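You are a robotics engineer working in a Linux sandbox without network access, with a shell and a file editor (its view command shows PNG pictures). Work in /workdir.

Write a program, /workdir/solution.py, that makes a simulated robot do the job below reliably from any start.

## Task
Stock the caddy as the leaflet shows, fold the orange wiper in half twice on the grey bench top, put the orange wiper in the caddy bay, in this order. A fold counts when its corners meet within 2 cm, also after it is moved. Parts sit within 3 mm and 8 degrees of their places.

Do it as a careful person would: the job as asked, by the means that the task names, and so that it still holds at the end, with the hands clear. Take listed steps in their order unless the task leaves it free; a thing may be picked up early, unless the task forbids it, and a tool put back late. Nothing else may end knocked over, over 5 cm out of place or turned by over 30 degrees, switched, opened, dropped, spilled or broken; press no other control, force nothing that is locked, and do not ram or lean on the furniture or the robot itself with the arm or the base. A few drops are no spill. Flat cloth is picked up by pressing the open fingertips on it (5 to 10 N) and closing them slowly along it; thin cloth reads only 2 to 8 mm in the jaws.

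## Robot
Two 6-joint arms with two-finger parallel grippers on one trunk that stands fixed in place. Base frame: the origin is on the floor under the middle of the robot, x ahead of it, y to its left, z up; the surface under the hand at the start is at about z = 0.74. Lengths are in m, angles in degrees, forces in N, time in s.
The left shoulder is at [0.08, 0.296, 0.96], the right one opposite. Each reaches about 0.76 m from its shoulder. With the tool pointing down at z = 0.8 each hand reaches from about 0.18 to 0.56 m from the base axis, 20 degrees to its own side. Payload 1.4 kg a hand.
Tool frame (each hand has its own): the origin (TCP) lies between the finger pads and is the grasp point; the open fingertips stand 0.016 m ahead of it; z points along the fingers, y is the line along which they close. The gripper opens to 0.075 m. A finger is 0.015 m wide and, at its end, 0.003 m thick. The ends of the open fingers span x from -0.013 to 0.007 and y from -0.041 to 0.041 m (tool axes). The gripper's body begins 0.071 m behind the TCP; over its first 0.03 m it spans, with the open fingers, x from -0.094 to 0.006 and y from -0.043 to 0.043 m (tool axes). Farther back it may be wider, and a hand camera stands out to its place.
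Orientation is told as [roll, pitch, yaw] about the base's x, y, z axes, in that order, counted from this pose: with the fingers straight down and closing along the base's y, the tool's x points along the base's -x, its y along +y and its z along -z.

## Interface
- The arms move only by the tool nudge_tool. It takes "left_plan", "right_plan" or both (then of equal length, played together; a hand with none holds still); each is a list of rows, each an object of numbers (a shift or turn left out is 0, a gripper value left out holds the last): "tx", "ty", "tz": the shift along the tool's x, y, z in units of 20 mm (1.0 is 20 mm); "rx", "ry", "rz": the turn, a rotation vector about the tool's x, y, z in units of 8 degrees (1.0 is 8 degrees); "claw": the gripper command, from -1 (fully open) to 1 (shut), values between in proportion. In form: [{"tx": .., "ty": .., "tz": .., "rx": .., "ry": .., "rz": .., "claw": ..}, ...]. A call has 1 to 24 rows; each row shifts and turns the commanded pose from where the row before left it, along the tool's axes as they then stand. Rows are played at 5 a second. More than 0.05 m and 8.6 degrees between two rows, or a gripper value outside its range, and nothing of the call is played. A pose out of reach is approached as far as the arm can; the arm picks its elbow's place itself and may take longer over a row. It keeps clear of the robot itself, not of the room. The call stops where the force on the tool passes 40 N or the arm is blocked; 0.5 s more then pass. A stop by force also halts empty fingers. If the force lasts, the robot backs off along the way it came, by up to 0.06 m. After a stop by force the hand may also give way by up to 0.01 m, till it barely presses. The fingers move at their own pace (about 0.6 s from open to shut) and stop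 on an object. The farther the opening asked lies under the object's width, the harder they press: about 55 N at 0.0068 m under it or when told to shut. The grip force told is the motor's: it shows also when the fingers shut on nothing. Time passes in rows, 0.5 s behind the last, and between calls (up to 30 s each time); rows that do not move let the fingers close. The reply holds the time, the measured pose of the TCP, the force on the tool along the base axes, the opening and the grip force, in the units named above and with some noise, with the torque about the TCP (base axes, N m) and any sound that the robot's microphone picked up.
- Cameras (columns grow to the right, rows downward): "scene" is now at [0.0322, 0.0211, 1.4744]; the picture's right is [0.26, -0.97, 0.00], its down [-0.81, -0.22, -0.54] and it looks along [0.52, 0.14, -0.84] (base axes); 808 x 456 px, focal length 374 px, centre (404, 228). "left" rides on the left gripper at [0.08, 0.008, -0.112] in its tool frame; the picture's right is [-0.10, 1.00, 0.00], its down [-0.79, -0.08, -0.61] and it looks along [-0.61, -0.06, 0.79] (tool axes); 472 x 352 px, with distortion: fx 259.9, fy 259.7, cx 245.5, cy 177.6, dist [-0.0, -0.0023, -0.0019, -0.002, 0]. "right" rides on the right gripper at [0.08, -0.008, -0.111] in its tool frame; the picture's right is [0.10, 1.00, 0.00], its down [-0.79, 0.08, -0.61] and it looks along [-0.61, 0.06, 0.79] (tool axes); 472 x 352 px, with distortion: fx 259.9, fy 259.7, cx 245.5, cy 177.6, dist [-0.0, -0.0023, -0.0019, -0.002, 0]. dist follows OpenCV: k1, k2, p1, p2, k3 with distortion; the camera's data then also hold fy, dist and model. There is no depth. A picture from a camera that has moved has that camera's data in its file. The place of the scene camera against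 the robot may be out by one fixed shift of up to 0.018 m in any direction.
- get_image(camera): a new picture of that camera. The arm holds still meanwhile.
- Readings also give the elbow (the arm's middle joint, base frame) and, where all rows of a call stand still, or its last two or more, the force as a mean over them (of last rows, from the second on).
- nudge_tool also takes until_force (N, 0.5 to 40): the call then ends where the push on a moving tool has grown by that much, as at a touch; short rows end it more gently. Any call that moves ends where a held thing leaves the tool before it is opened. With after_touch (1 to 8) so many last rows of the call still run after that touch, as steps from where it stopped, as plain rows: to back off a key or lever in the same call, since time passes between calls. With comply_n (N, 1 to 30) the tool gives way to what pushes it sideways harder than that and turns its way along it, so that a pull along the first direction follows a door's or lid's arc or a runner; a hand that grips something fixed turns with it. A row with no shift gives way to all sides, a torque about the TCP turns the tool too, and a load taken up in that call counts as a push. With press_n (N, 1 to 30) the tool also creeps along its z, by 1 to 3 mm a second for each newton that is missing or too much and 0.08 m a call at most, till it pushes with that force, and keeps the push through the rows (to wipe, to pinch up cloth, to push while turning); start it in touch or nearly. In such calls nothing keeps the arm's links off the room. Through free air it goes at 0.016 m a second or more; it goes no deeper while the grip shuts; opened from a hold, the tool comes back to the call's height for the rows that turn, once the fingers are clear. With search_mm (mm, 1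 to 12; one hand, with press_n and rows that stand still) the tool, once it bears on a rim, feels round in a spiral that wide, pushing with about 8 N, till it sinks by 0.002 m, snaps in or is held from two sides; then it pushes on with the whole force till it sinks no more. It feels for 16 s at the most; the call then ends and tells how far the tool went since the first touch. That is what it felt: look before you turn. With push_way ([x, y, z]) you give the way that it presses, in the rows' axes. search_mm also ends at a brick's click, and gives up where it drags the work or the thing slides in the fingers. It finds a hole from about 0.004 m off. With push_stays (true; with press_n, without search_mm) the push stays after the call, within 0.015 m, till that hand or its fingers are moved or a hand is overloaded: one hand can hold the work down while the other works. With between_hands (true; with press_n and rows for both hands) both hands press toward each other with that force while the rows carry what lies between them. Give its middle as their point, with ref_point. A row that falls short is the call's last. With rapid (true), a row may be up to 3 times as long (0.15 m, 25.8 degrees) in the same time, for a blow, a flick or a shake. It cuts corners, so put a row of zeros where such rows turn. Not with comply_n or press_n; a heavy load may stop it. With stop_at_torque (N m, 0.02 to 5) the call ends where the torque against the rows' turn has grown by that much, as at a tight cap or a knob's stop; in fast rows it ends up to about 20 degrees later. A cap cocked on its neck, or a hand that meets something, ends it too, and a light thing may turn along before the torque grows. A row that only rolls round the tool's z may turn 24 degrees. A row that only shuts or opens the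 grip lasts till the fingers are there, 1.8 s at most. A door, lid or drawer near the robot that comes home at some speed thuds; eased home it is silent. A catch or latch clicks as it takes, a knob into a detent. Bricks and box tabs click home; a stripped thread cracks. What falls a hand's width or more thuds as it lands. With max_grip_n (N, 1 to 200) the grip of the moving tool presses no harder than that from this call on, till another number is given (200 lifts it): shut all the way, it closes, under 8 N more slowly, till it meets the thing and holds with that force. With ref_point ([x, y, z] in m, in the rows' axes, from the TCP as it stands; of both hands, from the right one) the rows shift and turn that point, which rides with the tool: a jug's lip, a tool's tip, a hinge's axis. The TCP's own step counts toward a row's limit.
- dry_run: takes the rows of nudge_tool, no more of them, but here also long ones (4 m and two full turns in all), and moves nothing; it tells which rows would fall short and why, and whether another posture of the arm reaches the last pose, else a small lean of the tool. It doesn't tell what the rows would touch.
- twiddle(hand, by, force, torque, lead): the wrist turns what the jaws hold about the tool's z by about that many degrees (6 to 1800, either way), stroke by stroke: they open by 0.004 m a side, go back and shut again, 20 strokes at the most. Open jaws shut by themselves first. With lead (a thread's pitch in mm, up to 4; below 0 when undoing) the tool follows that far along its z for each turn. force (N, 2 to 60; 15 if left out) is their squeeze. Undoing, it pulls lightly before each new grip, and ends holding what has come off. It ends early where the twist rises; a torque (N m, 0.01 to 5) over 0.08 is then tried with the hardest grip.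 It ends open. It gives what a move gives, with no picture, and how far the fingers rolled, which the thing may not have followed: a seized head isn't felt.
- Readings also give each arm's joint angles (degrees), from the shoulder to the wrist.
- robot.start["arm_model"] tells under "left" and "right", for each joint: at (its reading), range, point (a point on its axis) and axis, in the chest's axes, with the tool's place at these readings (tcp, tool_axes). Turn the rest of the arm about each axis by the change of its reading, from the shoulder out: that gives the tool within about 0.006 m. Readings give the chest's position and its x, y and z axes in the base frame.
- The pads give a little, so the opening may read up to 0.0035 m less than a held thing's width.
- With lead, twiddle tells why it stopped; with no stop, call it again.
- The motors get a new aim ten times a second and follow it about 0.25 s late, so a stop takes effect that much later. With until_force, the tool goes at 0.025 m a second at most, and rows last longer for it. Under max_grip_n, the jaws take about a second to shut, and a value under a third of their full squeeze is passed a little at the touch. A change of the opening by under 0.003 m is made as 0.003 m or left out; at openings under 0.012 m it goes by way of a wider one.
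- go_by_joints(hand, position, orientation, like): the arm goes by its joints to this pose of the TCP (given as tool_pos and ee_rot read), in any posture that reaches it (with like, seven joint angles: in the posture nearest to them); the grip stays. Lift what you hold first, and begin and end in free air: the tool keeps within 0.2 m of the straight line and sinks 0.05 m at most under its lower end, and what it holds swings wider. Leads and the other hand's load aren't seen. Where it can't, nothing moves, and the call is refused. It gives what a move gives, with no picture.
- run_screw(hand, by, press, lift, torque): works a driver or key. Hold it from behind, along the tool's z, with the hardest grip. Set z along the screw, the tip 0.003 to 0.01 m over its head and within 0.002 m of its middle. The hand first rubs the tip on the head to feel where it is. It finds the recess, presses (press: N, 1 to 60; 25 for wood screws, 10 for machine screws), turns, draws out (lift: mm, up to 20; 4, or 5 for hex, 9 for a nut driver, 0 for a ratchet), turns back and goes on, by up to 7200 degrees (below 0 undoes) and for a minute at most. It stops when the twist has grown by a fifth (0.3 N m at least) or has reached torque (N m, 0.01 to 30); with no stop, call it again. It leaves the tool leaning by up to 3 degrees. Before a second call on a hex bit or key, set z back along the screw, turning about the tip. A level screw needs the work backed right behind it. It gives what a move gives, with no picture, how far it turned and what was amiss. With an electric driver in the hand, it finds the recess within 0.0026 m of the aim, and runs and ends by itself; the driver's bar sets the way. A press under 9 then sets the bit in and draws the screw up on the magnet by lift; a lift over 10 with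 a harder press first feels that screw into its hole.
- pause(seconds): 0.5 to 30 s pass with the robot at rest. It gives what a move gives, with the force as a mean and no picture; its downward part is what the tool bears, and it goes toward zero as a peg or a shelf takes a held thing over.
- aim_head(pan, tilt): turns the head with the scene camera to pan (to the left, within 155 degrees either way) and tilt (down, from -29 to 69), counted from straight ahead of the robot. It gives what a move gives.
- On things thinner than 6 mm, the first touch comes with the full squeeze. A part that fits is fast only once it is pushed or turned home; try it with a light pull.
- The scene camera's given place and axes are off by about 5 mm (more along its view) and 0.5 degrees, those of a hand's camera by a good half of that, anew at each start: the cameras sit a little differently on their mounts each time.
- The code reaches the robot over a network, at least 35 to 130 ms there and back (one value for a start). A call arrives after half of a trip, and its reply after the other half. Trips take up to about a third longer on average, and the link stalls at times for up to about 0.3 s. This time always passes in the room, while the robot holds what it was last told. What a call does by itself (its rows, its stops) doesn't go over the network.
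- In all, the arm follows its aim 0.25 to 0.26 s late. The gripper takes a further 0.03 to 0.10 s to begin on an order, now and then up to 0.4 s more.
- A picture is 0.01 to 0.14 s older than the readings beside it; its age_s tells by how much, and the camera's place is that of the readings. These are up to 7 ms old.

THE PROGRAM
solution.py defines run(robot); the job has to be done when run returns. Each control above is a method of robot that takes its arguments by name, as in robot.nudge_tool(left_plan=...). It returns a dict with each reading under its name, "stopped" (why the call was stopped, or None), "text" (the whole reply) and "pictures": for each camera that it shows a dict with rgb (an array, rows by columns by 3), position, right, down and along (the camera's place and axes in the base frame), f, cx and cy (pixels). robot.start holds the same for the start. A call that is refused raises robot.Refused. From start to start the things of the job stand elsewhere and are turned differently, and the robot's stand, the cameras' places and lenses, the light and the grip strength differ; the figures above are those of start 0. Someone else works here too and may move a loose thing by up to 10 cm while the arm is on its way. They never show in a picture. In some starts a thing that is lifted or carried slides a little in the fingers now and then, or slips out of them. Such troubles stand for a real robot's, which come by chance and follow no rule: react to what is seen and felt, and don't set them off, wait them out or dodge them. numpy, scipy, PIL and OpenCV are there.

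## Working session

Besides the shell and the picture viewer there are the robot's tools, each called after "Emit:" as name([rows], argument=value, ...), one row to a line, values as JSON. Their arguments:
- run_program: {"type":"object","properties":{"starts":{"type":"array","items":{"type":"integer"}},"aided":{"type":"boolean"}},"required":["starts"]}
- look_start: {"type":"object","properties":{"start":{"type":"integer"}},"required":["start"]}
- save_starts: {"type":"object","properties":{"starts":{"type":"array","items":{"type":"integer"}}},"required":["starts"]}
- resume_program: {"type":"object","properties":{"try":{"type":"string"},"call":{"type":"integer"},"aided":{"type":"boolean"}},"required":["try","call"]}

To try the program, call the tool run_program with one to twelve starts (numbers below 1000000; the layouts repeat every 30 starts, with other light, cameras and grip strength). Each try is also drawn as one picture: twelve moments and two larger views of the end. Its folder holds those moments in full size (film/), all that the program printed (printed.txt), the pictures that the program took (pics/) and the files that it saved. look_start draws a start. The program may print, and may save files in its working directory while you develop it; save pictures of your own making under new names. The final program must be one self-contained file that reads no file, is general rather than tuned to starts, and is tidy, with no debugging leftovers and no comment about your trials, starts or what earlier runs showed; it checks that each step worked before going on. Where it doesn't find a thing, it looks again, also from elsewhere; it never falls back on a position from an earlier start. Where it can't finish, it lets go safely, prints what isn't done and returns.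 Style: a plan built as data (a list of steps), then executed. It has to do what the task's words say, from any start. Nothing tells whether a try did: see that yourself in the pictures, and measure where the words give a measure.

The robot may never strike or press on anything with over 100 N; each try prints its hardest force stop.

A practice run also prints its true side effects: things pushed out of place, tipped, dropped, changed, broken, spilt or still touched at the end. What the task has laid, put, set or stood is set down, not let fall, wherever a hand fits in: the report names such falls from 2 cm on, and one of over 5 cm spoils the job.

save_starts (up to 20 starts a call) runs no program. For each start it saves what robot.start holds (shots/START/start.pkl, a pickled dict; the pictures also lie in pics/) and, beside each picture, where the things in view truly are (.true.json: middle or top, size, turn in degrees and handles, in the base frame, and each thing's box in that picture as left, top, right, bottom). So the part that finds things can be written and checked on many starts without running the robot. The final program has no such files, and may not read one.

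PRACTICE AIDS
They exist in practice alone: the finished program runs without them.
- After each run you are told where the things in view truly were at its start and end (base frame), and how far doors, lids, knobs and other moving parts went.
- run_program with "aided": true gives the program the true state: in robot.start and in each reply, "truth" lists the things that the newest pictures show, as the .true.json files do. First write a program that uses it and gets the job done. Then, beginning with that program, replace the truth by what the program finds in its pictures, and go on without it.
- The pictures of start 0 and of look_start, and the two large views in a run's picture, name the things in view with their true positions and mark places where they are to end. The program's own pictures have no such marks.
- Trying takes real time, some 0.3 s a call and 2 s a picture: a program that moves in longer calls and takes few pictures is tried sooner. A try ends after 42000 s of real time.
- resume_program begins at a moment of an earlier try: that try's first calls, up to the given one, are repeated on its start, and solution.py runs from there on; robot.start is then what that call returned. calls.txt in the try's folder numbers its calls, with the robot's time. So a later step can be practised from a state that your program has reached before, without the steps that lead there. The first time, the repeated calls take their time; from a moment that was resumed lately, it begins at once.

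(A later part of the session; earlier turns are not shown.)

View /workdir/view/v.png

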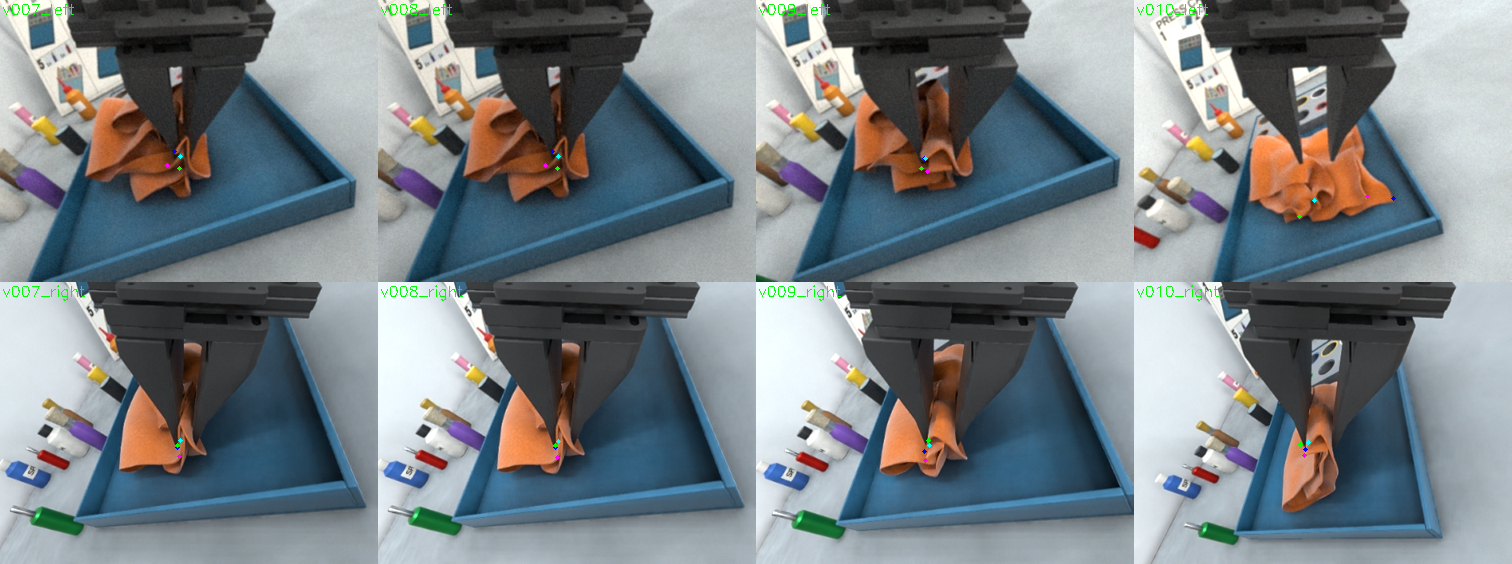

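```bash
cd /workdir/dev; grep -h -B1 "RESULT stow" ../runs/170_start*/log.txt | grep APART | cut -c1-140 ; for R in 10 3 1 9 25 2 15; do echo $R $(grep -B1 "RESULT stow" ../runs/170_start$R/log.txt | grep APART | awk '{print $5}'); done
```

```text
[1774s c250 t424.5] APART 66 tip (-10,-8) low False toperr (-3,1) true (-1,-4,-4) (5,-6,-1) (-7,1,-4) all 14
[1328s c214 t360.7] APART 59 tip (-1,-1) low False toperr (3,-0) true (16,-24,-2) (18,-26,-9) (3,-10,-6) all 33
[3726s c548 t963.7] APART 145 tip (-3,17) low False toperr (2,-2) true (20,0,-14) (13,4,-14) (0,17,-14) all 26
[1623s c254 t436.2] APART 72 tip (-3,-0) low False toperr (1,-1) true (8,-26,-12) (2,-15,-8) (0,0,-10) all 30
[3404s c469 t883.2] APART 132 tip (-2,-1) low False toperr (1,-0) true (3,-31,-6) (-3,-11,-5) (-5,-13,-3) all 32
[1639s c246 t422.6] APART 68 tip (-40,-22) low False toperr (17,36) true (-19,4,-28) (-17,22,-24) (4,41,-32) all 52
[3336s c469 t825.1] APART 130 tip (1,1) low False toperr (-2,1) true (8,-8,-14) (19,0,-11) (2,1,-8) all 22
[1508s c239 t414.8] APART 66 tip (-11,0) low False toperr (2,1) true (-3,-21,-5) (-8,-1,-1) (-10,1,0) all 24
[1235s c189 t343.7] APART 55 tip (1,1) low False toperr (-1,-1) true (10,-1,-6) (7,-2,-5) (0,1,-2) all 12
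[3267s c467 t853.7] APART 131 tip (2,6) low False toperr (0,-0) true (3,-4,-9) (9,8,-9) (4,7,-8) all 15
10 59
3 66
1 66
9 55 131
25 68 130
2 72
15 145
```

```bash
cd /workdir/dev; cat > zoom.py <<'EOF'
"""zoom.py cols RUN:n,n : hand pictures cropped round the true corners"""
import sys,glob
from lib import *
ims=[]
for a in sys.argv[2:]:
    R,ns=a.split(':'); fs=sorted(glob.glob(f'../runs/{R}/v*.pkl'))
    for n in ns.split(','):
        v=load_view(fs[int(n)]); c=v.project(np.array(v.truth['orange wiper']['own_corners'])); m=c.mean(0); S=2.6
        im=cv2.resize(cv2.getRectSubPix(v.rgb,(144,120),tuple(map(float,m)))[::-1,::-1],None,fx=S,fy=S,interpolation=cv2.INTER_CUBIC); im=np.clip(im*1.25,0,255).astype(np.uint8)[...,::-1].copy()
        for k,p in enumerate((m-c+[72,60])*S): cv2.circle(im,tuple(int(x) for x in p),2,[(255,0,0),(0,255,0),(255,255,0),(255,0,255)][k],-1)
        cv2.putText(im,f'{R}:{n}',(2,14),0,0.5,(0,255,0)); ims.append(im)
n=int(sys.argv[1]); ims+=[ims[0]*0]*(-len(ims)%n)
cv2.imwrite('../view/v.png',np.vstack([np.hstack(ims[k:k+n]) for k in range(0,len(ims),n)]))
EOF
python3 zoom.py 4 170_start10:59 170_start3:66 170_start2:72 170_start22:132 170_start1:66 170_start9:55,131 170_start25:130
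```

```text
(no output)
```

View /workdir/view/v.png

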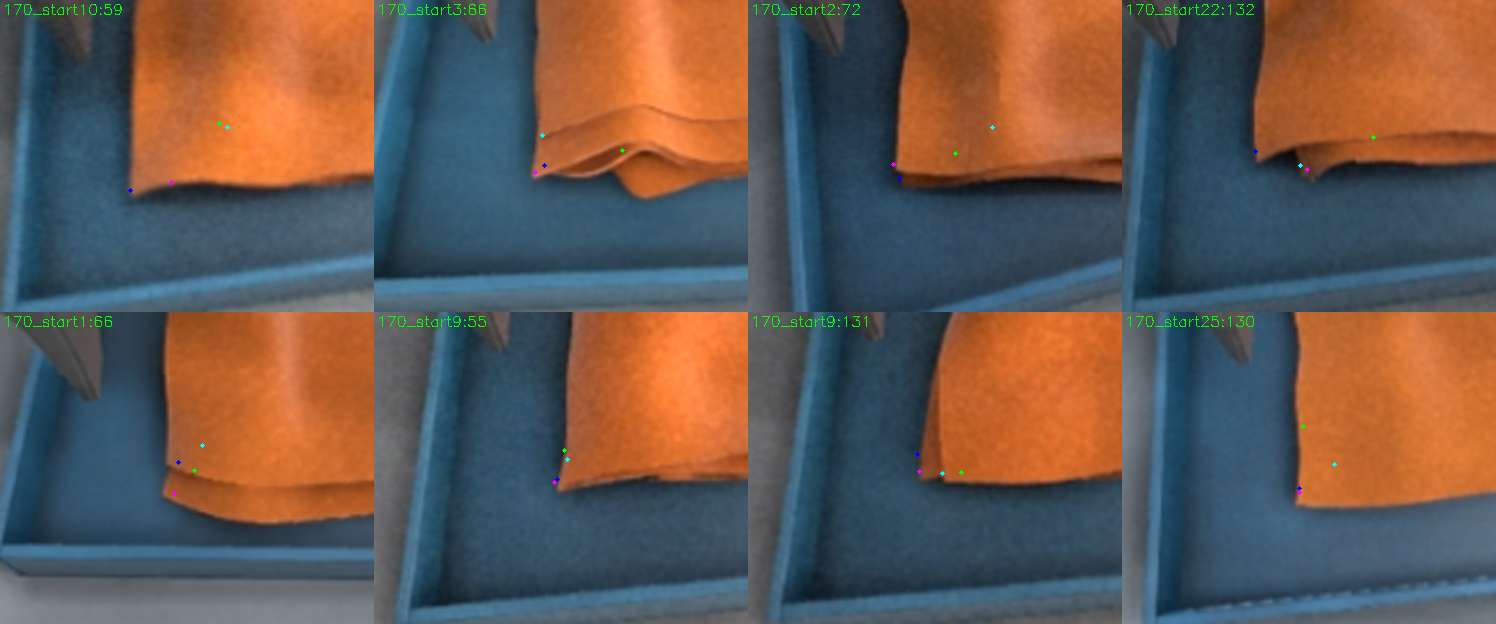

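```bash
cd /workdir/dev; cat > e13.py <<'EOF'
def stow3(rig,room,outline,left=0.015,depth=0.04,inset=0.06,way=((0.02,0.025),(0.0,0.025),(-0.02,0.02),(-0.025,0.012)),roll=0,opening=0.04):
    edge = side_edge(Outline(outline.view, z=room.floor(outline.middle) + 0.002), "left")
    axes, ins = take_edge(rig, room, "left", edge, STOW_GAP, 4)
    dbg('ST z',np.round(1e3*(W('_')[_D.ids,2]-tips(rig)['left'][2])),rig.arms['left'].opening)
    corner = at_height(carry(room.caddy, BAY_MIDDLE + [-HALF_SIDE / 2, HALF_SIDE / 2+left, 0]), BAY_Z)
    place = Hem.running(corner, heading_of(room.caddy[:3, 0]), HALF_SIDE, mirrored=True)
    axes = rolled(axes, 0, heading_of(place.along) - heading_of(edge.along))
    for stations, angles in INTO_BAY:
        track = place.corners["left"] + ins * place.along + np.array(stations) @ [place.inward, UP, place.along]
        if stations is INTO_BAY[0][0]:
            carry_wiper(rig, room, {"left": track[0]}, {"left": rolled(axes, *angles)}, stiffness=hinged(place.along))
        else:
            lead_wiper(rig, room, {"left": track}, {"left": rolled(axes, *angles)}, stiffness=hinged(place.along), step=0.02)
    slip_off(rig, "left", 0.035); _D.tag='stow'
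    o=look_over(rig,room); dbg('ST frame',np.round(1e3*(carry(np.linalg.inv(room.caddy),o.frame)-BAY_MIDDLE)[:,:2]).tolist())
    pull(rig,room,o,depth,inset,way,roll,opening)
def pull(rig,room,o,depth=0.04,inset=0.06,way=((0.02,0.025),(0.0,0.025),(-0.02,0.02),(-0.025,0.012)),roll=0,opening=0.04):
    GATHERS[4]=(depth,)+GATHERS[4][1:]
    edge = side_edge(Outline(o.view, z=BAY_Z + 0.004), "right"); edge=replace(edge,corners={h:at_height(p,BAY_Z+0.002) for h,p in edge.corners.items()})
    pinch = gather(edge.corners["left"] + inset * edge.along, edge.inward, edge.along, 4)
    holds = choose_holds(room, {'right': [pinch]}, rig.arms['left'].balls); hover_over(rig, room, holds, 0.04); rig.look('right')
    hold = close_on(rig, holds)['right']; ST('closed'); dbg('ST op',rig.arms['right'].opening)
    base=at_height(edge.corners["left"] + inset * edge.along,BAY_Z)
    lead_wiper(rig, room, {'right': base+np.array(way)@[edge.inward,UP]}, {'right': rolled(hold.axes, roll)}, stiffness=hinged(edge.along),step=0.012)
    rig.look('right'); ST('pulled')
    rig.shift({'right':opening/2*edge.inward},jaws={'right':opening},rest=2); rig.shift({'right':0.05*UP},step=0.012)
    o=look_over(rig, room); dbg('ST frame',np.round(1e3*(carry(np.linalg.inv(room.caddy),o.frame)-BAY_MIDDLE)[:,:2]).tolist())
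    pat_corners(rig, room, o, ["left"], 4)
def run(robot):
    rig,caddy=dev_setup(robot,False); rig.look('scene'); room=dev_room(caddy,rig.arms); _D.ids=IDS; _D.tag='start'
    stow3(rig,room,look_over(rig,room),**ARGS)
EOF
python3 X.py e13.py "dict(way=((0.025,0.03),(0.01,0.03),(0.0,0.02),(-0.005,0.012)))" 170_start10 183
```

```text
(no output)
```

Emit:
resume_program(try="170_start10", call=183, aided=true)

```text
start 10: the program ran to its end; ended at 383 s after 41 calls; force stops 0; side effects: none; picture: runs/177_start10/film.png
truly, at the start (base frame, m): oil bottle middle [0.657, 0.218, 0.784], turned -141.0 degrees; spirit bottle middle [0.432, 0.379, 0.778], turned 60.0 degrees; grease pot middle [0.621, 0.282, 0.764], turned 175.0 degrees; polish bottle middle [0.462, 0.266, 0.774], turned -141.0 degrees; brass brush middle [0.516, 0.292, 0.781], turned -58.0 degrees; go gauge middle [0.35, 0.187, 0.773], turned -100.0 degrees; loupe middle [0.541, 0.198, 0.761], turned 136.0 degrees; no-go gauge middle [0.447, 0.313, 0.773], turned -69.0 degrees; bristle brush middle [0.448, 0.192, 0.781], turned -62.0 degrees; orange wiper middle [0.545, -0.233, 0.762], its own corners [[0.55, -0.249, 0.741], [0.5, -0.331, 0.749], [0.569, -0.22, 0.741], [0.552, -0.126, 0.741]], 21% lying open; grey bench top top [0.648, -0.16, 0.74], turned -90.0 degrees; caddy bay top [0.448, 0.055, 0.744], turned -90.0 degrees; care caddy middle [0.498, 0.055, 0.752], turned -90.0 degrees
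truly, at the end (base frame, m): oil bottle middle [0.657, 0.218, 0.784], turned -141.0 degrees; grease pot middle [0.621, 0.282, 0.764], turned 175.0 degrees; polish bottle middle [0.462, 0.266, 0.774], turned -141.0 degrees; swab tube middle [0.716, 0.376, 0.78], turned 49.0 degrees; brass brush middle [0.516, 0.292, 0.781], turned -58.0 degrees; go gauge middle [0.35, 0.187, 0.773], turned -100.0 degrees; loupe middle [0.541, 0.198, 0.761], turned 136.0 degrees; bristle brush middle [0.448, 0.192, 0.781], turned -62.0 degrees; orange wiper middle [0.455, 0.037, 0.754], its own corners [[0.38, 0.097, 0.758], [0.407, 0.111, 0.745], [0.399, 0.1, 0.75], [0.382, 0.098, 0.757]], 23% lying open; grey bench top top [0.648, -0.16, 0.74], turned -90.0 degrees; caddy bay top [0.448, 0.055, 0.744], turned -90.0 degrees; care caddy middle [0.498, 0.055, 0.752], turned -90.0 degrees; leaflet middle [0.847, 0.124, 0.873], turned -88.0 degrees
```

```bash
cd /workdir/dev; ./E.sh 1; ls ../runs/177_start10/v*.pkl | cut -d/ -f4 | tr '\n' ' '
```

```text
== 177_start10
c3 start (3,-6,2) (-15,-8,4) (-8,-4,5) all 18
c5 taking (3,-6,2) (-15,-8,4) (-8,-4,5) all 18
c14 z [-2.  2.  2. 18.] 0.0045
c18 down (0,2,4) (-9,12,3) (-11,7,19) all 23
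c22 stow (-5,15,5) (-24,16,10) (-23,13,14) all 31
c22 frame [[-65.0, -58.0], [86.0, -56.0], [97.0, 63.0], [-66.0, 85.0]]
c30 closed (-7,16,6) (-27,12,6) (-26,12,8) all 30
c30 op 0.003
c32 pulled (-3,-7,8) (-21,-13,12) (-20,-12,13) all 27
c36 stow (-4,-6,7) (-21,-10,13) (-20,-9,15) all 27
c36 frame [[-63.0, -81.0], [77.0, -83.0], [108.0, 31.0], [-59.0, 56.0]]
c41 patted (-8,-11,5) (-25,-13,12) (-27,-14,13) all 33
v000_scene.pkl v001_scene.pkl v002_left.pkl v003_left.pkl v004_left.pkl v005_left.pkl v006_scene.pkl v007_right.pkl v008_right.pkl v009_right.pkl v010_scene.pkl v011_left.pkl 
```

```bash
cd /workdir/dev; sed -n 150,307p src/10_arm.py
```

```text
            give = 0 if force is None else give_under(self.hand, aim, force)
            yield aim, lag, pose_at(self.hand, aim + lag + give)

    def error_at(self, read):
        return reading_error(self.hand, read, self.errors, self.slack)

    def as_read(self, real):
        read = real
        for _ in range(3):
            read = np.linalg.solve(self.error_at(read), real)
        return read

    def leeway(self, points, axes):
        """The length and the least joint angle that the arm has to spare at real tool points and axes."""
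        root = pose_of(arm_root(self.hand))
        back = root @ np.linalg.inv(root @ small_motion(self.errors[6:]))
        angles, spare = solve_arm(self.hand, carry(back, points), back[:3, :3] @ axes)
        lowest, highest = JOINT_RANGE[:, 0] + np.maximum(self.errors[:6], 0), JOINT_RANGE[:, 1] + np.minimum(self.errors[:6], 0)
        return spare, np.minimum(angles - lowest, highest - angles).min(-1)

    def reaches(self, points, axes, spare=0.012, angle=4.0):
        length_left, angle_left = self.leeway(points, axes)
        return (length_left > spare) & (angle_left > angle)

    @property
    def pose(self):
        return self.error_at(self.read) @ self.read

    @property
    def point(self):
        return self.pose[:3, 3]

    @property
    def balls(self):
        return balls_at(self.hand, self.pose, self.opening)


def claw_for(opening):
    return float(np.clip(1 - 2 * opening / FULL_OPENING, -1, 1))


def row_between(start, end):
    six = six_of(between(start, end))
    values = np.r_[six[:3] / 0.02, np.degrees(six[3:]) / 8]
    return dict(zip(("tx", "ty", "tz", "rx", "ry", "rz"), values.tolist()))


def spread(starts, goals, step, turn):
    """Equally many evenly spaced poses for several hands, from their starts to their goals."""
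    gaps = np.array([gap(start, goal) for start, goal in zip(starts, goals)])
    count = max(1, int(np.ceil((gaps / [step, turn]).max() - 1e-6)))
    return [[blend(start, goal, (k + 1) / count) for k in range(count)] for start, goal in zip(starts, goals)]


class Rig:
    """The robot, moved and read in corrected poses."""

    def __init__(self, robot):
        self.robot = robot
        self.arms = {hand: Arm(hand) for hand in SIDE}
        self.scene_error = np.eye(4)
        self.take(robot.start)
        for arm in self.arms.values():
            arm.rebase(arm.lag)

    def take(self, reply, ways=None):
        for hand, arm in self.arms.items():
            arm.take(reply, (ways or {}).get(hand, ()))
        return reply

    def play(self, ways, openings=None, forces=None, rest=0, touching=False, **options):
        """Take hands through equally many poses as read; tells why it stopped, if it did.

        openings and forces hold, for some of the hands, one value for each pose. The next move
        makes up for what a hand has fallen short by, unless it presses or may be touching something.
        """
        openings, forces = openings or {}, forces or {}
        steps = {hand: list(self.arms[hand].steps(way, forces.get(hand, [None] * len(way)))) for hand, way in ways.items()}
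        plans, lasts = {hand: [] for hand in ways}, [self.arms[hand].command for hand in ways]
        for index, commands in enumerate(zip(*([command for _, _, command in each] for each in steps.values()))):
            for hand, last, poses in zip(ways, lasts, spread(lasts, commands, 0.049, 8.5)):
                jaws = {"claw": claw_for(openings[hand][index])} if hand in openings else {}
                plans[hand] += [{**row_between(*pair), **jaws} for pair in zip([last] + poses, poses)]
            lasts = commands
        before = {hand: self.arms[hand].angles for hand in ways}
        total = len(next(iter(plans.values()))) + rest
        for part in np.array_split(np.arange(total), -(-total // 24)):
            rows = {f"{hand}_plan": [(plan + [{}] * rest)[k] for k in part] for hand, plan in plans.items()}
            reply = self.robot.nudge_tool(**rows, **options)
            stopped = reply["stopped"] or ("out of reach" if "out of reach" in reply["text"] else None)
            if stopped:
                break
        self.take(reply, {hand: [aim for aim, _, _ in each] for hand, each in steps.items() if not stopped})
        for hand, each in steps.items():
            arm = self.arms[hand]
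            arm.aim, arm.lag, arm.command = each[-1]
            dbg_move(self, hand, reply, options)  #dbg
            if stopped:
                arm.rebase(np.zeros(6))
            elif hand not in forces and not touching:
                moved = (np.abs(arm.angles - before[hand]) > 0.1) & (np.abs(arm.lag) >= FRICTION)
                lag = np.clip(joints_at(hand, arm.command) - arm.angles, -1.6 * FRICTION, 1.6 * FRICTION)
                arm.rebase(lag + 0.25 * moved * (np.sign(arm.lag) * FRICTION - lag))
        return stopped

    def glide(self, ways, step=0.038, jaws=None, **options):
        """Take hands through equally many poses as read, in steps of a length; jaws tells their openings."""
        fine = {hand: [pose_at(hand, self.arms[hand].aim)] for hand in ways}
        for goals in zip(*ways.values()):
            for hand, poses in zip(ways, spread([each[-1] for each in fine.values()], goals, step, min(7.0, 400 * step))):
                fine[hand] += poses
        openings = {hand: [opening] * len(fine[hand]) for hand, opening in (jaws or {}).items()}
        return self.play({hand: poses[1:] for hand, poses in fine.items()}, openings, **options)

    def move(self, ways, **options):
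        return self.glide({hand: [self.arms[hand].as_read(pose) for pose in way] for hand, way in ways.items()},
                          **options)

    def shift(self, shifts, **options):
        return self.move({hand: [shifted(self.arms[hand].pose, by)] for hand, by in shifts.items()}, **options)

    def settle(self, poses, within=0.001, tries=3, **options):
        """Move hands to poses, and again where they have come to rest beside them."""
        for _ in range(tries):
            off = {hand: [pose] for hand, pose in poses.items()
                   if (np.array(gap(self.arms[hand].pose, pose)) > (within, 0.7)).any()}
            if off:
                halves = {hand: [blend(self.arms[hand].pose, way[0], 0.6)] + way for hand, way in off.items()}
                self.move(halves, **options)

    def press(self, ways, forces, openings=None, **options):
        """Take hands through poses in touch with something, one row each, while they press with forces."""
        return self.play({hand: [self.arms[hand].as_read(pose) for pose in way] for hand, way in ways.items()},
                         openings, forces, **options)

    def swing(self, goals, **options):
        """Take hands to poses by turning their joints evenly, never sinking below both ends."""
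        ways = {}
        for hand, goal in goals.items():
            arm = self.arms[hand]
            last = arm.as_read(goal)
            way = [pose_at(hand, arm.aim + share * (joints_at(hand, last) - arm.aim)) for share in (0.25, 0.5, 0.75)]
            floor = min(lowest_of(arm.read), lowest_of(last))
            ways[hand] = [shifted(pose, UP * max(0, floor - lowest_of(pose))) for pose in way] + [last]
        return self.glide(ways, **options)

    def look(self, camera):
        view = View(self.robot.get_image(camera=camera)["pictures"][camera])
        if camera == "scene":
            view.pose = view.given @ self.scene_error
        else:
            arm = self.arms[camera]
            view.read, view.slack, view.tool, view.opening = arm.read, arm.slack, arm.pose, arm.opening
            view.pose = arm.error_at(arm.read) @ view.given @ arm.camera_error
        view.arms_in_view = [arm.balls for hand, arm in self.arms.items() if hand != camera]
        dbg_view(self, camera, view)  #dbg
        return view
```

```bash
cd /workdir/runs; grep -E "^c(18[6-9]|19[01]) " 170_start10/moves.txt | cut -c1-220; grep -E "c(18[4-9]|19[01]) " 170_start10/log.txt | cut -c1-170
```

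```text
c186 t316.3 left at [ 0.3476 -0.1401  0.7686] off [-1.8 -0.1 -0.5] [ 0.17 -0.24  0.6  -0.31  0.03  0.15] F [0.2 0.5 0.2] open 0.068 {} None []
c187 t317.8 left at [ 0.347  -0.1374  0.7593] off [-2.4  2.6 -0.6] [ 0.06  0.44 -0.81  1.48  0.02 -0.04] F [-1.9  0.6  6.6] open 0.068 {} None []
c188 t321.6 left at [ 0.3472 -0.1607  0.7591] off [-1.7 -0.1  0.5] [ 0.21 -0.08 -0.05  0.39  0.2   0.24] F [-1.6  5.9  5.7] open 0.0143 {} None []
c189 t323.5 left at [ 0.3512 -0.1638  0.7592] off [0.4 3.  0.6] [-0.04 -0.23  0.13  0.59  0.58  0.04] F [-0.9  3.7  5.6] open 0.009 {} None []
c190 t325.0 left at [ 0.3533 -0.1634  0.7832] off [ 3.3  1.2 -1. ] [-0.23  0.32 -0.44  0.17  0.41  0.08] F [-1.3  1.4  0.1] open 0.0067 {} None []
[1115s c185 t315.0] edge off left [np.float64(-0.0027271118352971586), np.float64(-0.0021275045689323983)]
[1115s c185 t315.0] ST taking (3,-6,2) (-15,-8,4) (-8,-4,5) all 18
[1122s c187 t317.8] touch {'left': (array([-2.6,  2.9, -0.8]), array([-1.9,  0.6,  6.6]))}
[1174s c191 t325.0] wiper closed [[0.343, -0.161, 0.78], [0.35, -0.165, 0.772], [0.353, -0.164, 0.772], [0.339, -0.164, 0.776]] 0.21 0.799 sides [0.006 0.011 0.003 0.015]
[1174s c191 t325.0] closed [0.0067]
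```

```bash
cd /workdir/dev; cat > e14.py <<'EOF'
def pats(rig,room,o,places,weight=4.0,opening=0.0,drag=0.0):
    hem, corners = near_corners(room, o, ['left'], 4); corner=corners['left']
    for k,(inw,alo) in enumerate(places):
        pinch=Pinch(corner + inw * hem.inward + alo * hem.along + 0.002 * UP, hem.along, max(opening,0.001), facing=hem.inward)
        holds=choose_holds(room,{'left':[pinch]},rig.arms['right'].balls); w={'left':weight}
        hover_over(rig, room, holds, 0.03)
        touch_down(rig, {'left': holds['left'].pose()}, w); z=tips(rig)['left'][2]-BAY_Z
        lift_off(rig, w, 0.03); rig.look('left'); ST(f'pat {inw,alo} z {1e3*z:.1f}')
def run(robot):
    rig,caddy=dev_setup(robot,False); rig.look('scene'); room=dev_room(caddy,rig.arms); _D.ids=IDS; _D.tag='start'
    pats(rig,room,look_over(rig,room),*ARGS)
EOF
grep -n "ids" cur.py | tail -1; sed -i 's/^for l in open(f.*$/import os\nlog=f"..\/runs\/{os.environ.get(\x27FROM\x27,run)}\/log.txt"; call=os.environ.get("AT",call)\nfor l in open(log):/' X.py; FROM=170_start10 AT=183 python3 X.py e14.py "([(0.015,0.055),(0.015,0.04),(0.015,0.028),(0.015,0.015)],)" 177_start10 22;  grep -n "ids" cur.py | tail -1
```

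```text
30:    rig,caddy=dev_setup(robot,False); rig.look('scene'); room=dev_room(caddy,rig.arms); _D.ids=[1, 2, 3, 0]; _D.tag='start'
10:    rig,caddy=dev_setup(robot,False); rig.look('scene'); room=dev_room(caddy,rig.arms); _D.ids=[1, 2, 3, 0]; _D.tag='start'
```

Emit:
resume_program(try="177_start10", call=22, aided=true)

```text
start 10: the program ran to its end; ended at 43 s after 3 calls; force stops 0; side effects: none; picture: runs/178_start10/film.png
truly, at the start (base frame, m): oil bottle middle [0.657, 0.218, 0.784], turned -141.0 degrees; spirit bottle middle [0.432, 0.379, 0.778], turned 60.0 degrees; grease pot middle [0.621, 0.282, 0.764], turned 175.0 degrees; polish bottle middle [0.462, 0.266, 0.774], turned -141.0 degrees; brass brush middle [0.516, 0.292, 0.781], turned -58.0 degrees; go gauge middle [0.35, 0.187, 0.773], turned -100.0 degrees; loupe middle [0.541, 0.198, 0.761], turned 136.0 degrees; no-go gauge middle [0.447, 0.313, 0.773], turned -69.0 degrees; bristle brush middle [0.448, 0.192, 0.781], turned -62.0 degrees; orange wiper middle [0.545, -0.233, 0.762], its own corners [[0.55, -0.249, 0.741], [0.5, -0.331, 0.749], [0.569, -0.22, 0.741], [0.552, -0.126, 0.741]], 21% lying open; grey bench top top [0.648, -0.16, 0.74], turned -90.0 degrees; caddy bay top [0.448, 0.055, 0.744], turned -90.0 degrees; care caddy middle [0.498, 0.055, 0.752], turned -90.0 degrees
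truly, at the end (base frame, m): oil bottle middle [0.657, 0.218, 0.784], turned -141.0 degrees; spirit bottle middle [0.432, 0.379, 0.778], turned 60.0 degrees; grease pot middle [0.621, 0.282, 0.764], turned 175.0 degrees; polish bottle middle [0.462, 0.266, 0.774], turned -141.0 degrees; swab tube middle [0.716, 0.376, 0.78], turned 49.0 degrees; brass brush middle [0.516, 0.292, 0.781], turned -58.0 degrees; go gauge middle [0.35, 0.187, 0.773], turned -100.0 degrees; loupe middle [0.541, 0.198, 0.761], turned 136.0 degrees; no-go gauge middle [0.447, 0.313, 0.773], turned -69.0 degrees; bristle brush middle [0.448, 0.192, 0.781], turned -62.0 degrees; orange wiper middle [0.555, -0.233, 0.757], its own corners [[0.553, -0.244, 0.741], [0.514, -0.337, 0.748], [0.569, -0.22, 0.741], [0.551, -0.126, 0.741]], 22% lying open; grey bench top top [0.648, -0.16, 0.74], turned -90.0 degrees; caddy bay top [0.448, 0.055, 0.744], turned -90.0 degrees
```

```bash
cd /workdir/dev; ./E.sh 1; head -3 ../runs/177_start10/calls.txt | cut -c1-100
```

```text
== 178_start10
c3 start (55,117,-7) (37,211,-7) (39,93,-7) all 214
c3 Traceback (most recent call last):
    raise Trouble("the hands cannot take the wiper where it lies")
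<run_path>.Trouble: the hands cannot take the wiper where it lies
1 3.2 s nudge_tool
2 4.4 s aim_head
3 5.5 s nudge_tool
```

Emit:
resume_program(try="177_start10", call=205, aided=true)

```text
start 10: the program ran to its end; ended at 381 s after 26 calls; force stops 0; side effects: none; picture: runs/179_start10/film.png
truly, at the start (base frame, m): oil bottle middle [0.657, 0.218, 0.784], turned -141.0 degrees; spirit bottle middle [0.432, 0.379, 0.778], turned 60.0 degrees; grease pot middle [0.621, 0.282, 0.764], turned 175.0 degrees; polish bottle middle [0.462, 0.266, 0.774], turned -141.0 degrees; brass brush middle [0.516, 0.292, 0.781], turned -58.0 degrees; go gauge middle [0.35, 0.187, 0.773], turned -100.0 degrees; loupe middle [0.541, 0.198, 0.761], turned 136.0 degrees; no-go gauge middle [0.447, 0.313, 0.773], turned -69.0 degrees; bristle brush middle [0.448, 0.192, 0.781], turned -62.0 degrees; orange wiper middle [0.545, -0.233, 0.762], its own corners [[0.55, -0.249, 0.741], [0.5, -0.331, 0.749], [0.569, -0.22, 0.741], [0.552, -0.126, 0.741]], 21% lying open; grey bench top top [0.648, -0.16, 0.74], turned -90.0 degrees; caddy bay top [0.448, 0.055, 0.744], turned -90.0 degrees; care caddy middle [0.498, 0.055, 0.752], turned -90.0 degrees
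truly, at the end (base frame, m): grease pot middle [0.621, 0.282, 0.764], turned 175.0 degrees; polish bottle middle [0.462, 0.266, 0.774], turned -141.0 degrees; swab tube middle [0.716, 0.376, 0.78], turned 49.0 degrees; brass brush middle [0.516, 0.292, 0.781], turned -58.0 degrees; go gauge middle [0.35, 0.187, 0.773], turned -100.0 degrees; loupe middle [0.541, 0.198, 0.761], turned 136.0 degrees; no-go gauge middle [0.447, 0.313, 0.773], turned -69.0 degrees; bristle brush middle [0.448, 0.192, 0.781], turned -62.0 degrees; orange wiper middle [0.448, 0.066, 0.754], its own corners [[0.369, 0.134, 0.746], [0.406, 0.121, 0.745], [0.402, 0.146, 0.745], [0.374, 0.14, 0.745]], 24% lying open; grey bench top top [0.648, -0.16, 0.74], turned -90.0 degrees; caddy bay top [0.448, 0.055, 0.744], turned -90.0 degrees; care caddy middle [0.498, 0.055, 0.752], turned -90.0 degrees; leaflet middle [0.847, 0.124, 0.873], turned -88.0 degrees
```

```bash
cd /workdir/dev; ./E.sh 1; python3 zoom.py 4 179_start10:2,3,5 177_start10:11
```

```text
== 179_start10
c3 start (-5,15,5) (-24,16,10) (-23,13,14) all 31
c9 pat (0.015, 0.055) z 3.7 (-2,17,3) (-24,18,7) (-23,15,11) all 31
c14 pat (0.015, 0.04) z 3.7 (-10,19,0) (-30,17,5) (-31,13,8) all 35
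c21 pat (0.015, 0.028) z 4.2 (-5,25,1) (-31,19,0) (-32,15,1) all 36
c26 pat (0.015, 0.015) z 4.5 (-4,25,0) (-32,19,0) (-37,13,1) all 39
```

View /workdir/view/v.png

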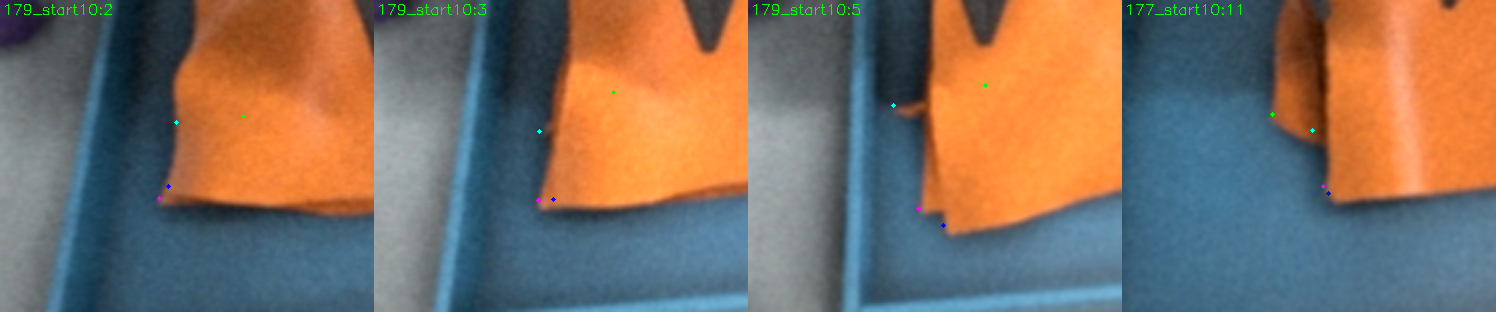

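```bash
cd /workdir/dev; sed -i 's/for stations, angles in INTO_BAY:/for (stations, _), angles in zip(INTO_BAY,ANG):/; s/roll=0,opening=0.04):\n    edge = side_edge(Outline(outline/XX/' e13.py; sed -i 's/^def stow3(rig,room,outline,/def stow3(rig,room,outline,ANG=((-15,0,0),(20,5,0),(30,0,0)),/' e13.py; python3 X.py e13.py "dict(way=((0.03,0.025),(0.02,0.025),(0.012,0.02),(0.008,0.012)),left=0.018)" 170_start3 209
```

```text
(no output)
```

Emit:
resume_program(try="170_start3", call=209, aided=true)

```text
start 3: the program ran to its end; ended at 442 s after 42 calls; force stops 0; side effects: none; picture: runs/180_start3/film.png
truly, at the start (base frame, m): oil bottle middle [0.387, 0.395, 0.784], turned -43.0 degrees; spirit bottle middle [0.698, 0.391, 0.778], turned 142.0 degrees; grease pot middle [0.318, 0.297, 0.764], turned -92.0 degrees; polish bottle middle [0.565, 0.319, 0.774], turned 123.0 degrees; swab tube middle [0.467, 0.314, 0.78], turned 97.0 degrees; brass brush middle [0.62, 0.351, 0.781], turned -60.0 degrees; go gauge middle [0.36, 0.285, 0.773], turned -116.0 degrees; loupe middle [0.678, 0.327, 0.761], turned 93.0 degrees; no-go gauge middle [0.41, 0.291, 0.773], turned -69.0 degrees; bristle brush middle [0.571, 0.239, 0.781], turned -63.0 degrees; orange wiper middle [0.599, -0.229, 0.763], its own corners [[0.594, -0.241, 0.742], [0.592, -0.314, 0.741], [0.639, -0.219, 0.741], [0.57, -0.114, 0.741]], 22% lying open; grey bench top top [0.648, -0.11, 0.74], turned -90.0 degrees; caddy bay top [0.448, 0.105, 0.744], turned -90.0 degrees; care caddy middle [0.498, 0.105, 0.752], turned -90.0 degrees
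truly, at the end (base frame, m): oil bottle middle [0.387, 0.395, 0.784], turned -43.0 degrees; spirit bottle middle [0.698, 0.391, 0.778], turned 142.0 degrees; grease pot middle [0.318, 0.297, 0.764], turned -92.0 degrees; polish bottle middle [0.565, 0.319, 0.774], turned 123.0 degrees; swab tube middle [0.467, 0.314, 0.78], turned 97.0 degrees; brass brush middle [0.62, 0.351, 0.781], turned -60.0 degrees; go gauge middle [0.36, 0.285, 0.773], turned -116.0 degrees; loupe middle [0.678, 0.327, 0.761], turned 93.0 degrees; no-go gauge middle [0.41, 0.291, 0.773], turned -69.0 degrees; orange wiper middle [0.453, 0.112, 0.753], its own corners [[0.392, 0.186, 0.745], [0.388, 0.169, 0.745], [0.385, 0.174, 0.752], [0.384, 0.189, 0.747]], 24% lying open; grey bench top top [0.648, -0.11, 0.74], turned -90.0 degrees; caddy bay top [0.448, 0.105, 0.744], turned -90.0 degrees; care caddy middle [0.498, 0.105, 0.752], turned -90.0 degrees; leaflet middle [0.809, 0.056, 0.873], turned -97.0 degrees
```

```bash
cd /workdir/dev; python3 X.py e13.py "dict(way=((0.03,0.025),(0.02,0.025),(0.012,0.02),(0.008,0.012)),left=0.018)" 169_start0 177
```

```text
(no output)
```

Emit:
resume_program(try="169_start0", call=177, aided=true)

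```text
start 0: the program ran to its end; ended at 379 s after 44 calls; force stops 0; side effects: none; picture: runs/181_start0/film.png
truly, at the start (base frame, m): spirit bottle middle [0.304, 0.44, 0.778], turned 89.0 degrees; grease pot middle [0.709, 0.355, 0.764], turned -65.0 degrees; polish bottle middle [0.298, 0.344, 0.774], turned 88.0 degrees; swab tube middle [0.407, 0.429, 0.78], turned 78.0 degrees; brass brush middle [0.587, 0.288, 0.781], turned -69.0 degrees; go gauge middle [0.465, 0.403, 0.773], turned -94.0 degrees; loupe middle [0.537, 0.34, 0.761], turned -34.0 degrees; no-go gauge middle [0.393, 0.343, 0.773], turned -64.0 degrees; bristle brush middle [0.352, 0.333, 0.781], turned -68.0 degrees; orange wiper middle [0.424, -0.151, 0.764], its own corners [[0.425, -0.152, 0.741], [0.429, -0.251, 0.747], [0.478, -0.137, 0.753], [0.371, -0.069, 0.741]], 18% lying open; grey bench top top [0.598, -0.06, 0.74], turned -90.0 degrees; caddy bay top [0.398, 0.155, 0.744], turned -90.0 degrees; care caddy middle [0.448, 0.155, 0.752], turned -90.0 degrees
truly, at the end (base frame, m): spirit bottle middle [0.304, 0.44, 0.778], turned 89.0 degrees; grease pot middle [0.709, 0.355, 0.764], turned -65.0 degrees; polish bottle middle [0.298, 0.344, 0.774], turned 88.0 degrees; swab tube middle [0.407, 0.429, 0.78], turned 78.0 degrees; go gauge middle [0.465, 0.403, 0.773], turned -94.0 degrees; no-go gauge middle [0.393, 0.343, 0.773], turned -64.0 degrees; bristle brush middle [0.352, 0.333, 0.781], turned -68.0 degrees; orange wiper middle [0.395, 0.159, 0.75], its own corners [[0.315, 0.206, 0.746], [0.327, 0.232, 0.745], [0.331, 0.239, 0.745], [0.323, 0.211, 0.746]], 27% lying open; grey bench top top [0.598, -0.06, 0.74], turned -90.0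 degrees; caddy bay top [0.398, 0.155, 0.744], turned -90.0 degrees; care caddy middle [0.448, 0.155, 0.752], turned -90.0 degrees
```

```bash
cd /workdir/dev; ./E.sh 2; python3 top.py 5 177_start10:22 177_start10:40 180_start3:24 180_start3:40 181_start0:40
```

```text
== 180_start3
c3 start (-4,1,6) (-2,-7,12) (3,-15,11) all 19
c5 taking (-4,1,6) (-2,-7,12) (3,-15,11) all 19
c14 z [ 6. 11. 13. 34.] 0.0068
c18 down (-1,2,5) (-6,9,5) (6,15,26) all 31
c22 stow (3,10,4) (-2,17,0) (6,16,11) all 20
c22 frame [[-68.0, -64.0], [95.0, -54.0], [75.0, 75.0], [-63.0, 84.0]]
c30 closed (3,10,4) (-2,15,0) (5,16,13) all 21
c30 op 0.002
c32 pulled (2,9,4) (-4,15,3) (-3,2,16) all 18
c36 stow (2,9,4) (-4,16,2) (-3,3,16) all 19
c36 frame [[-58.0, -73.0], [98.0, -54.0], [73.0, 78.0], [-65.0, 77.0]]
c42 patted (4,17,0) (-4,20,2) (-3,5,7) all 20
== 181_start0
c3 start (6,5,0) (5,-3,2) (-3,-7,1) all 15
c5 taking (6,5,0) (5,-3,2) (-3,-7,1) all 15
c15 z [ 1. 11. 19. 40.] 0.0045
c19 down (9,5,9) (11,9,16) (-3,23,34) all 41
c23 stow (5,12,5) (3,3,13) (-5,2,16) all 18
c23 frame [[-70.0, -52.0], [84.0, -50.0], [73.0, 101.0], [-75.0, 87.0]]
c32 closed (3,8,3) (-1,-9,11) (-8,-13,10) all 25
c32 op 0.004
c34 pulled (3,5,0) (-4,-20,3) (-11,-25,4) all 33
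c38 stow (3,5,0) (-4,-20,3) (-11,-24,4) all 32
c38 frame [[-66.0, -70.0], [76.0, -58.0], [74.0, 91.0], [-82.0, 79.0]]
c44 patted (4,7,0) (-4,-21,1) (-12,-26,1) all 37
```

View /workdir/view/v.png

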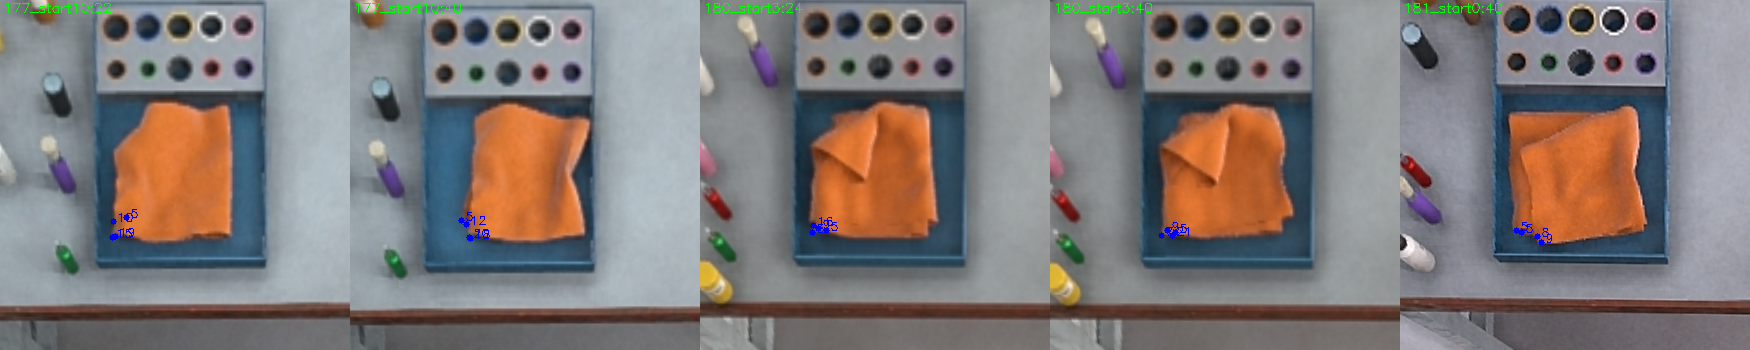

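```bash
cd /workdir/dev; cat > e15.py <<'EOF'
def stays_behind(view,edge): return False
def stow4(rig,room,outline,gapc=0.06,depth=0.06,way=None,opening=0.035,extra=0,back=None,pat=True):
    GATHERS[4]=(depth,)+GATHERS[4][1:]
    edge = side_edge(Outline(outline.view, z=room.floor(outline.middle) + 0.002), "left")
    axes, ins = take_edge(rig, room, "left", edge, gapc, 4)
    dbg('ST z',np.round(1e3*(W('_')[_D.ids,2]-tips(rig)['left'][2])),rig.arms['left'].opening); ST('closed')
    corner = at_height(carry(room.caddy, BAY_MIDDLE + [-HALF_SIDE / 2, HALF_SIDE / 2, 0]), BAY_Z)
    place = Hem.running(corner, heading_of(room.caddy[:3, 0]), HALF_SIDE, mirrored=True)
    axes = rolled(axes, 0, heading_of(place.along) - heading_of(edge.along))
    way=way or [([(0.15, 0.15, 0.02)], (0, 0, 0)),
            ([(0.15, 0.1, 0.02), (0.13, 0.085, 0.015), (0.105, 0.07, 0.01), (0.08, 0.052, 0.005)], (30, 0, 0)),
            ([(0.06, 0.034, 0.0), (0.045, 0.018, 0)], (30, 0, 0))]
    for stations, angles in way:
        track = place.corners["left"] + ins * place.along + np.array(stations) @ [place.inward, UP, place.along]
        if stations is way[0][0]:
            carry_wiper(rig, room, {"left": track[0]}, {"left": rolled(axes, *angles)}, stiffness=hinged(place.along))
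        else:
            lead_wiper(rig, room, {"left": track}, {"left": rolled(axes, *angles)}, stiffness=hinged(place.along), step=0.02)
        rig.look('left'); ST('stage')
    if back is None: slip_off(rig, "left", opening)
    else: back(rig,place,opening)
    _D.tag='stow'
    o=look_over(rig,room); dbg('ST frame',np.round(1e3*(carry(np.linalg.inv(room.caddy),o.frame)-BAY_MIDDLE)[:,:2]).tolist())
    if pat: pat_corners(rig, room, o, ["left"], 4)
def run(robot):
    rig,caddy=dev_setup(robot,False); rig.look('scene'); room=dev_room(caddy,rig.arms); _D.ids=IDS; _D.tag='start'
    stow4(rig,room,look_over(rig,room),**ARGS)
EOF
python3 X.py e15.py "dict()" 170_start3 209
```

```text
(no output)
```

Emit:
resume_program(try="170_start3", call=209, aided=true)

```text
start 3: the program ran to its end; ended at 419 s after 33 calls; force stops 0; side effects: none; picture: runs/182_start3/film.png
truly, at the start (base frame, m): oil bottle middle [0.387, 0.395, 0.784], turned -43.0 degrees; spirit bottle middle [0.698, 0.391, 0.778], turned 142.0 degrees; grease pot middle [0.318, 0.297, 0.764], turned -92.0 degrees; polish bottle middle [0.565, 0.319, 0.774], turned 123.0 degrees; swab tube middle [0.467, 0.314, 0.78], turned 97.0 degrees; brass brush middle [0.62, 0.351, 0.781], turned -60.0 degrees; go gauge middle [0.36, 0.285, 0.773], turned -116.0 degrees; loupe middle [0.678, 0.327, 0.761], turned 93.0 degrees; no-go gauge middle [0.41, 0.291, 0.773], turned -69.0 degrees; bristle brush middle [0.571, 0.239, 0.781], turned -63.0 degrees; orange wiper middle [0.599, -0.229, 0.763], its own corners [[0.594, -0.241, 0.742], [0.592, -0.314, 0.741], [0.639, -0.219, 0.741], [0.57, -0.114, 0.741]], 22% lying open; grey bench top top [0.648, -0.11, 0.74],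 turned -90.0 degrees; caddy bay top [0.448, 0.105, 0.744], turned -90.0 degrees; care caddy middle [0.498, 0.105, 0.752], turned -90.0 degrees
truly, at the end (base frame, m): oil bottle middle [0.387, 0.395, 0.784], turned -43.0 degrees; spirit bottle middle [0.698, 0.391, 0.778], turned 142.0 degrees; grease pot middle [0.318, 0.297, 0.764], turned -92.0 degrees; polish bottle middle [0.565, 0.319, 0.774], turned 123.0 degrees; swab tube middle [0.467, 0.314, 0.78], turned 97.0 degrees; brass brush middle [0.62, 0.351, 0.781], turned -60.0 degrees; go gauge middle [0.36, 0.285, 0.773], turned -116.0 degrees; loupe middle [0.678, 0.327, 0.761], turned 93.0 degrees; no-go gauge middle [0.41, 0.291, 0.773], turned -69.0 degrees; bristle brush middle [0.571, 0.239, 0.781], turned -63.0 degrees; orange wiper middle [0.447, 0.099, 0.751], its own corners [[0.376, 0.171, 0.746], [0.385, 0.166, 0.745], [0.381, 0.164, 0.753], [0.374, 0.168, 0.754]], 25% lying open; grey bench top top [0.648, -0.11, 0.74], turned -90.0 degrees; caddy bay top [0.448, 0.105, 0.744], turned -90.0 degrees; care caddy middle [0.498, 0.105, 0.752], turned -90.0 degrees; leaflet middle [0.809, 0.056, 0.873], turned -97.0 degrees
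```

```bash
cd /workdir/dev; python3 X.py e15.py "dict()" 170_start10 183
```

```text
(no output)
```

Emit:
resume_program(try="170_start10", call=183, aided=true)

```text
start 10: the program ran to its end; ended at 359 s after 31 calls; force stops 0; side effects: none; picture: runs/183_start10/film.png
truly, at the start (base frame, m): oil bottle middle [0.657, 0.218, 0.784], turned -141.0 degrees; spirit bottle middle [0.432, 0.379, 0.778], turned 60.0 degrees; grease pot middle [0.621, 0.282, 0.764], turned 175.0 degrees; polish bottle middle [0.462, 0.266, 0.774], turned -141.0 degrees; brass brush middle [0.516, 0.292, 0.781], turned -58.0 degrees; go gauge middle [0.35, 0.187, 0.773], turned -100.0 degrees; loupe middle [0.541, 0.198, 0.761], turned 136.0 degrees; no-go gauge middle [0.447, 0.313, 0.773], turned -69.0 degrees; bristle brush middle [0.448, 0.192, 0.781], turned -62.0 degrees; orange wiper middle [0.545, -0.233, 0.762], its own corners [[0.55, -0.249, 0.741], [0.5, -0.331, 0.749], [0.569, -0.22, 0.741], [0.552, -0.126, 0.741]], 21% lying open; grey bench top top [0.648, -0.16, 0.74], turned -90.0 degrees; caddy bay top [0.448, 0.055, 0.744], turned -90.0 degrees; care caddy middle [0.498, 0.055, 0.752], turned -90.0 degrees
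truly, at the end (base frame, m): oil bottle middle [0.657, 0.218, 0.784], turned -141.0 degrees; grease pot middle [0.621, 0.282, 0.764], turned 175.0 degrees; polish bottle middle [0.462, 0.266, 0.774], turned -141.0 degrees; swab tube middle [0.716, 0.376, 0.78], turned 49.0 degrees; brass brush middle [0.516, 0.292, 0.781], turned -58.0 degrees; go gauge middle [0.35, 0.187, 0.773], turned -100.0 degrees; loupe middle [0.541, 0.198, 0.761], turned 136.0 degrees; no-go gauge middle [0.447, 0.313, 0.773], turned -69.0 degrees; bristle brush middle [0.448, 0.192, 0.781], turned -62.0 degrees; orange wiper middle [0.45, 0.044, 0.753], its own corners [[0.37, 0.107, 0.75], [0.384, 0.083, 0.745], [0.389, 0.105, 0.745], [0.378, 0.112, 0.745]], 26% lying open; grey bench top top [0.648, -0.16, 0.74], turned -90.0 degrees; caddy bay top [0.448, 0.055, 0.744], turned -90.0 degrees; care caddy middle [0.498, 0.055, 0.752], turned -90.0 degrees; leaflet middle [0.847, 0.124, 0.873], turned -88.0 degrees
```

```bash
cd /workdir/dev; ./E.sh 2; python3 full.py 5 0.7 182_start3:3,5,7,9,10 183_start10:3,5,7,9,10
```

```text
== 182_start3
c3 start (-4,1,6) (-2,-7,12) (3,-15,11) all 19
c5 taking (-4,1,6) (-2,-7,12) (3,-15,11) all 19
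c15 z [ 5. 20. 23. 33.] 0.0084
c15 closed (-12,1,15) (-19,-3,18) (-19,-24,28) all 41
c17 stage (-14,-2,10) (-20,-6,12) (-22,-37,22) all 48
c19 stage (-15,2,11) (-19,-2,13) (-20,-27,34) all 48
c21 stage (-11,5,15) (-14,3,17) (-15,-20,39) all 46
c22 down (-11,5,15) (-14,3,17) (-15,-20,39) all 46
c26 stow (-8,5,2) (-10,2,9) (-3,-4,11) all 14
c26 frame [[-63.0, -90.0], [96.0, -72.0], [55.0, 67.0], [-72.0, 66.0]]
c33 patted (-9,5,1) (-11,2,9) (-4,-2,8) all 14
== 183_start10
c3 start (3,-6,2) (-15,-8,4) (-8,-4,5) all 18
c5 taking (3,-6,2) (-15,-8,4) (-8,-4,5) all 18
c13 z [ 6. 12.  9. 25.] 0.0065
c13 closed (3,-4,6) (-12,7,3) (-17,2,19) all 26
c15 stage (3,-4,6) (-9,9,4) (-19,-1,20) all 28
c17 stage (0,-3,7) (-10,7,0) (-19,4,12) all 23
c19 stage (4,14,21) (-6,22,15) (-14,20,32) all 40
c20 down (4,14,21) (-6,22,15) (-14,20,32) all 40
c24 stow (6,20,0) (-2,27,0) (-8,26,4) all 27
c24 frame [[-62.0, -86.0], [86.0, -77.0], [75.0, 68.0], [-72.0, 56.0]]
c31 patted (5,22,0) (-6,29,0) (-14,24,5) all 30
```

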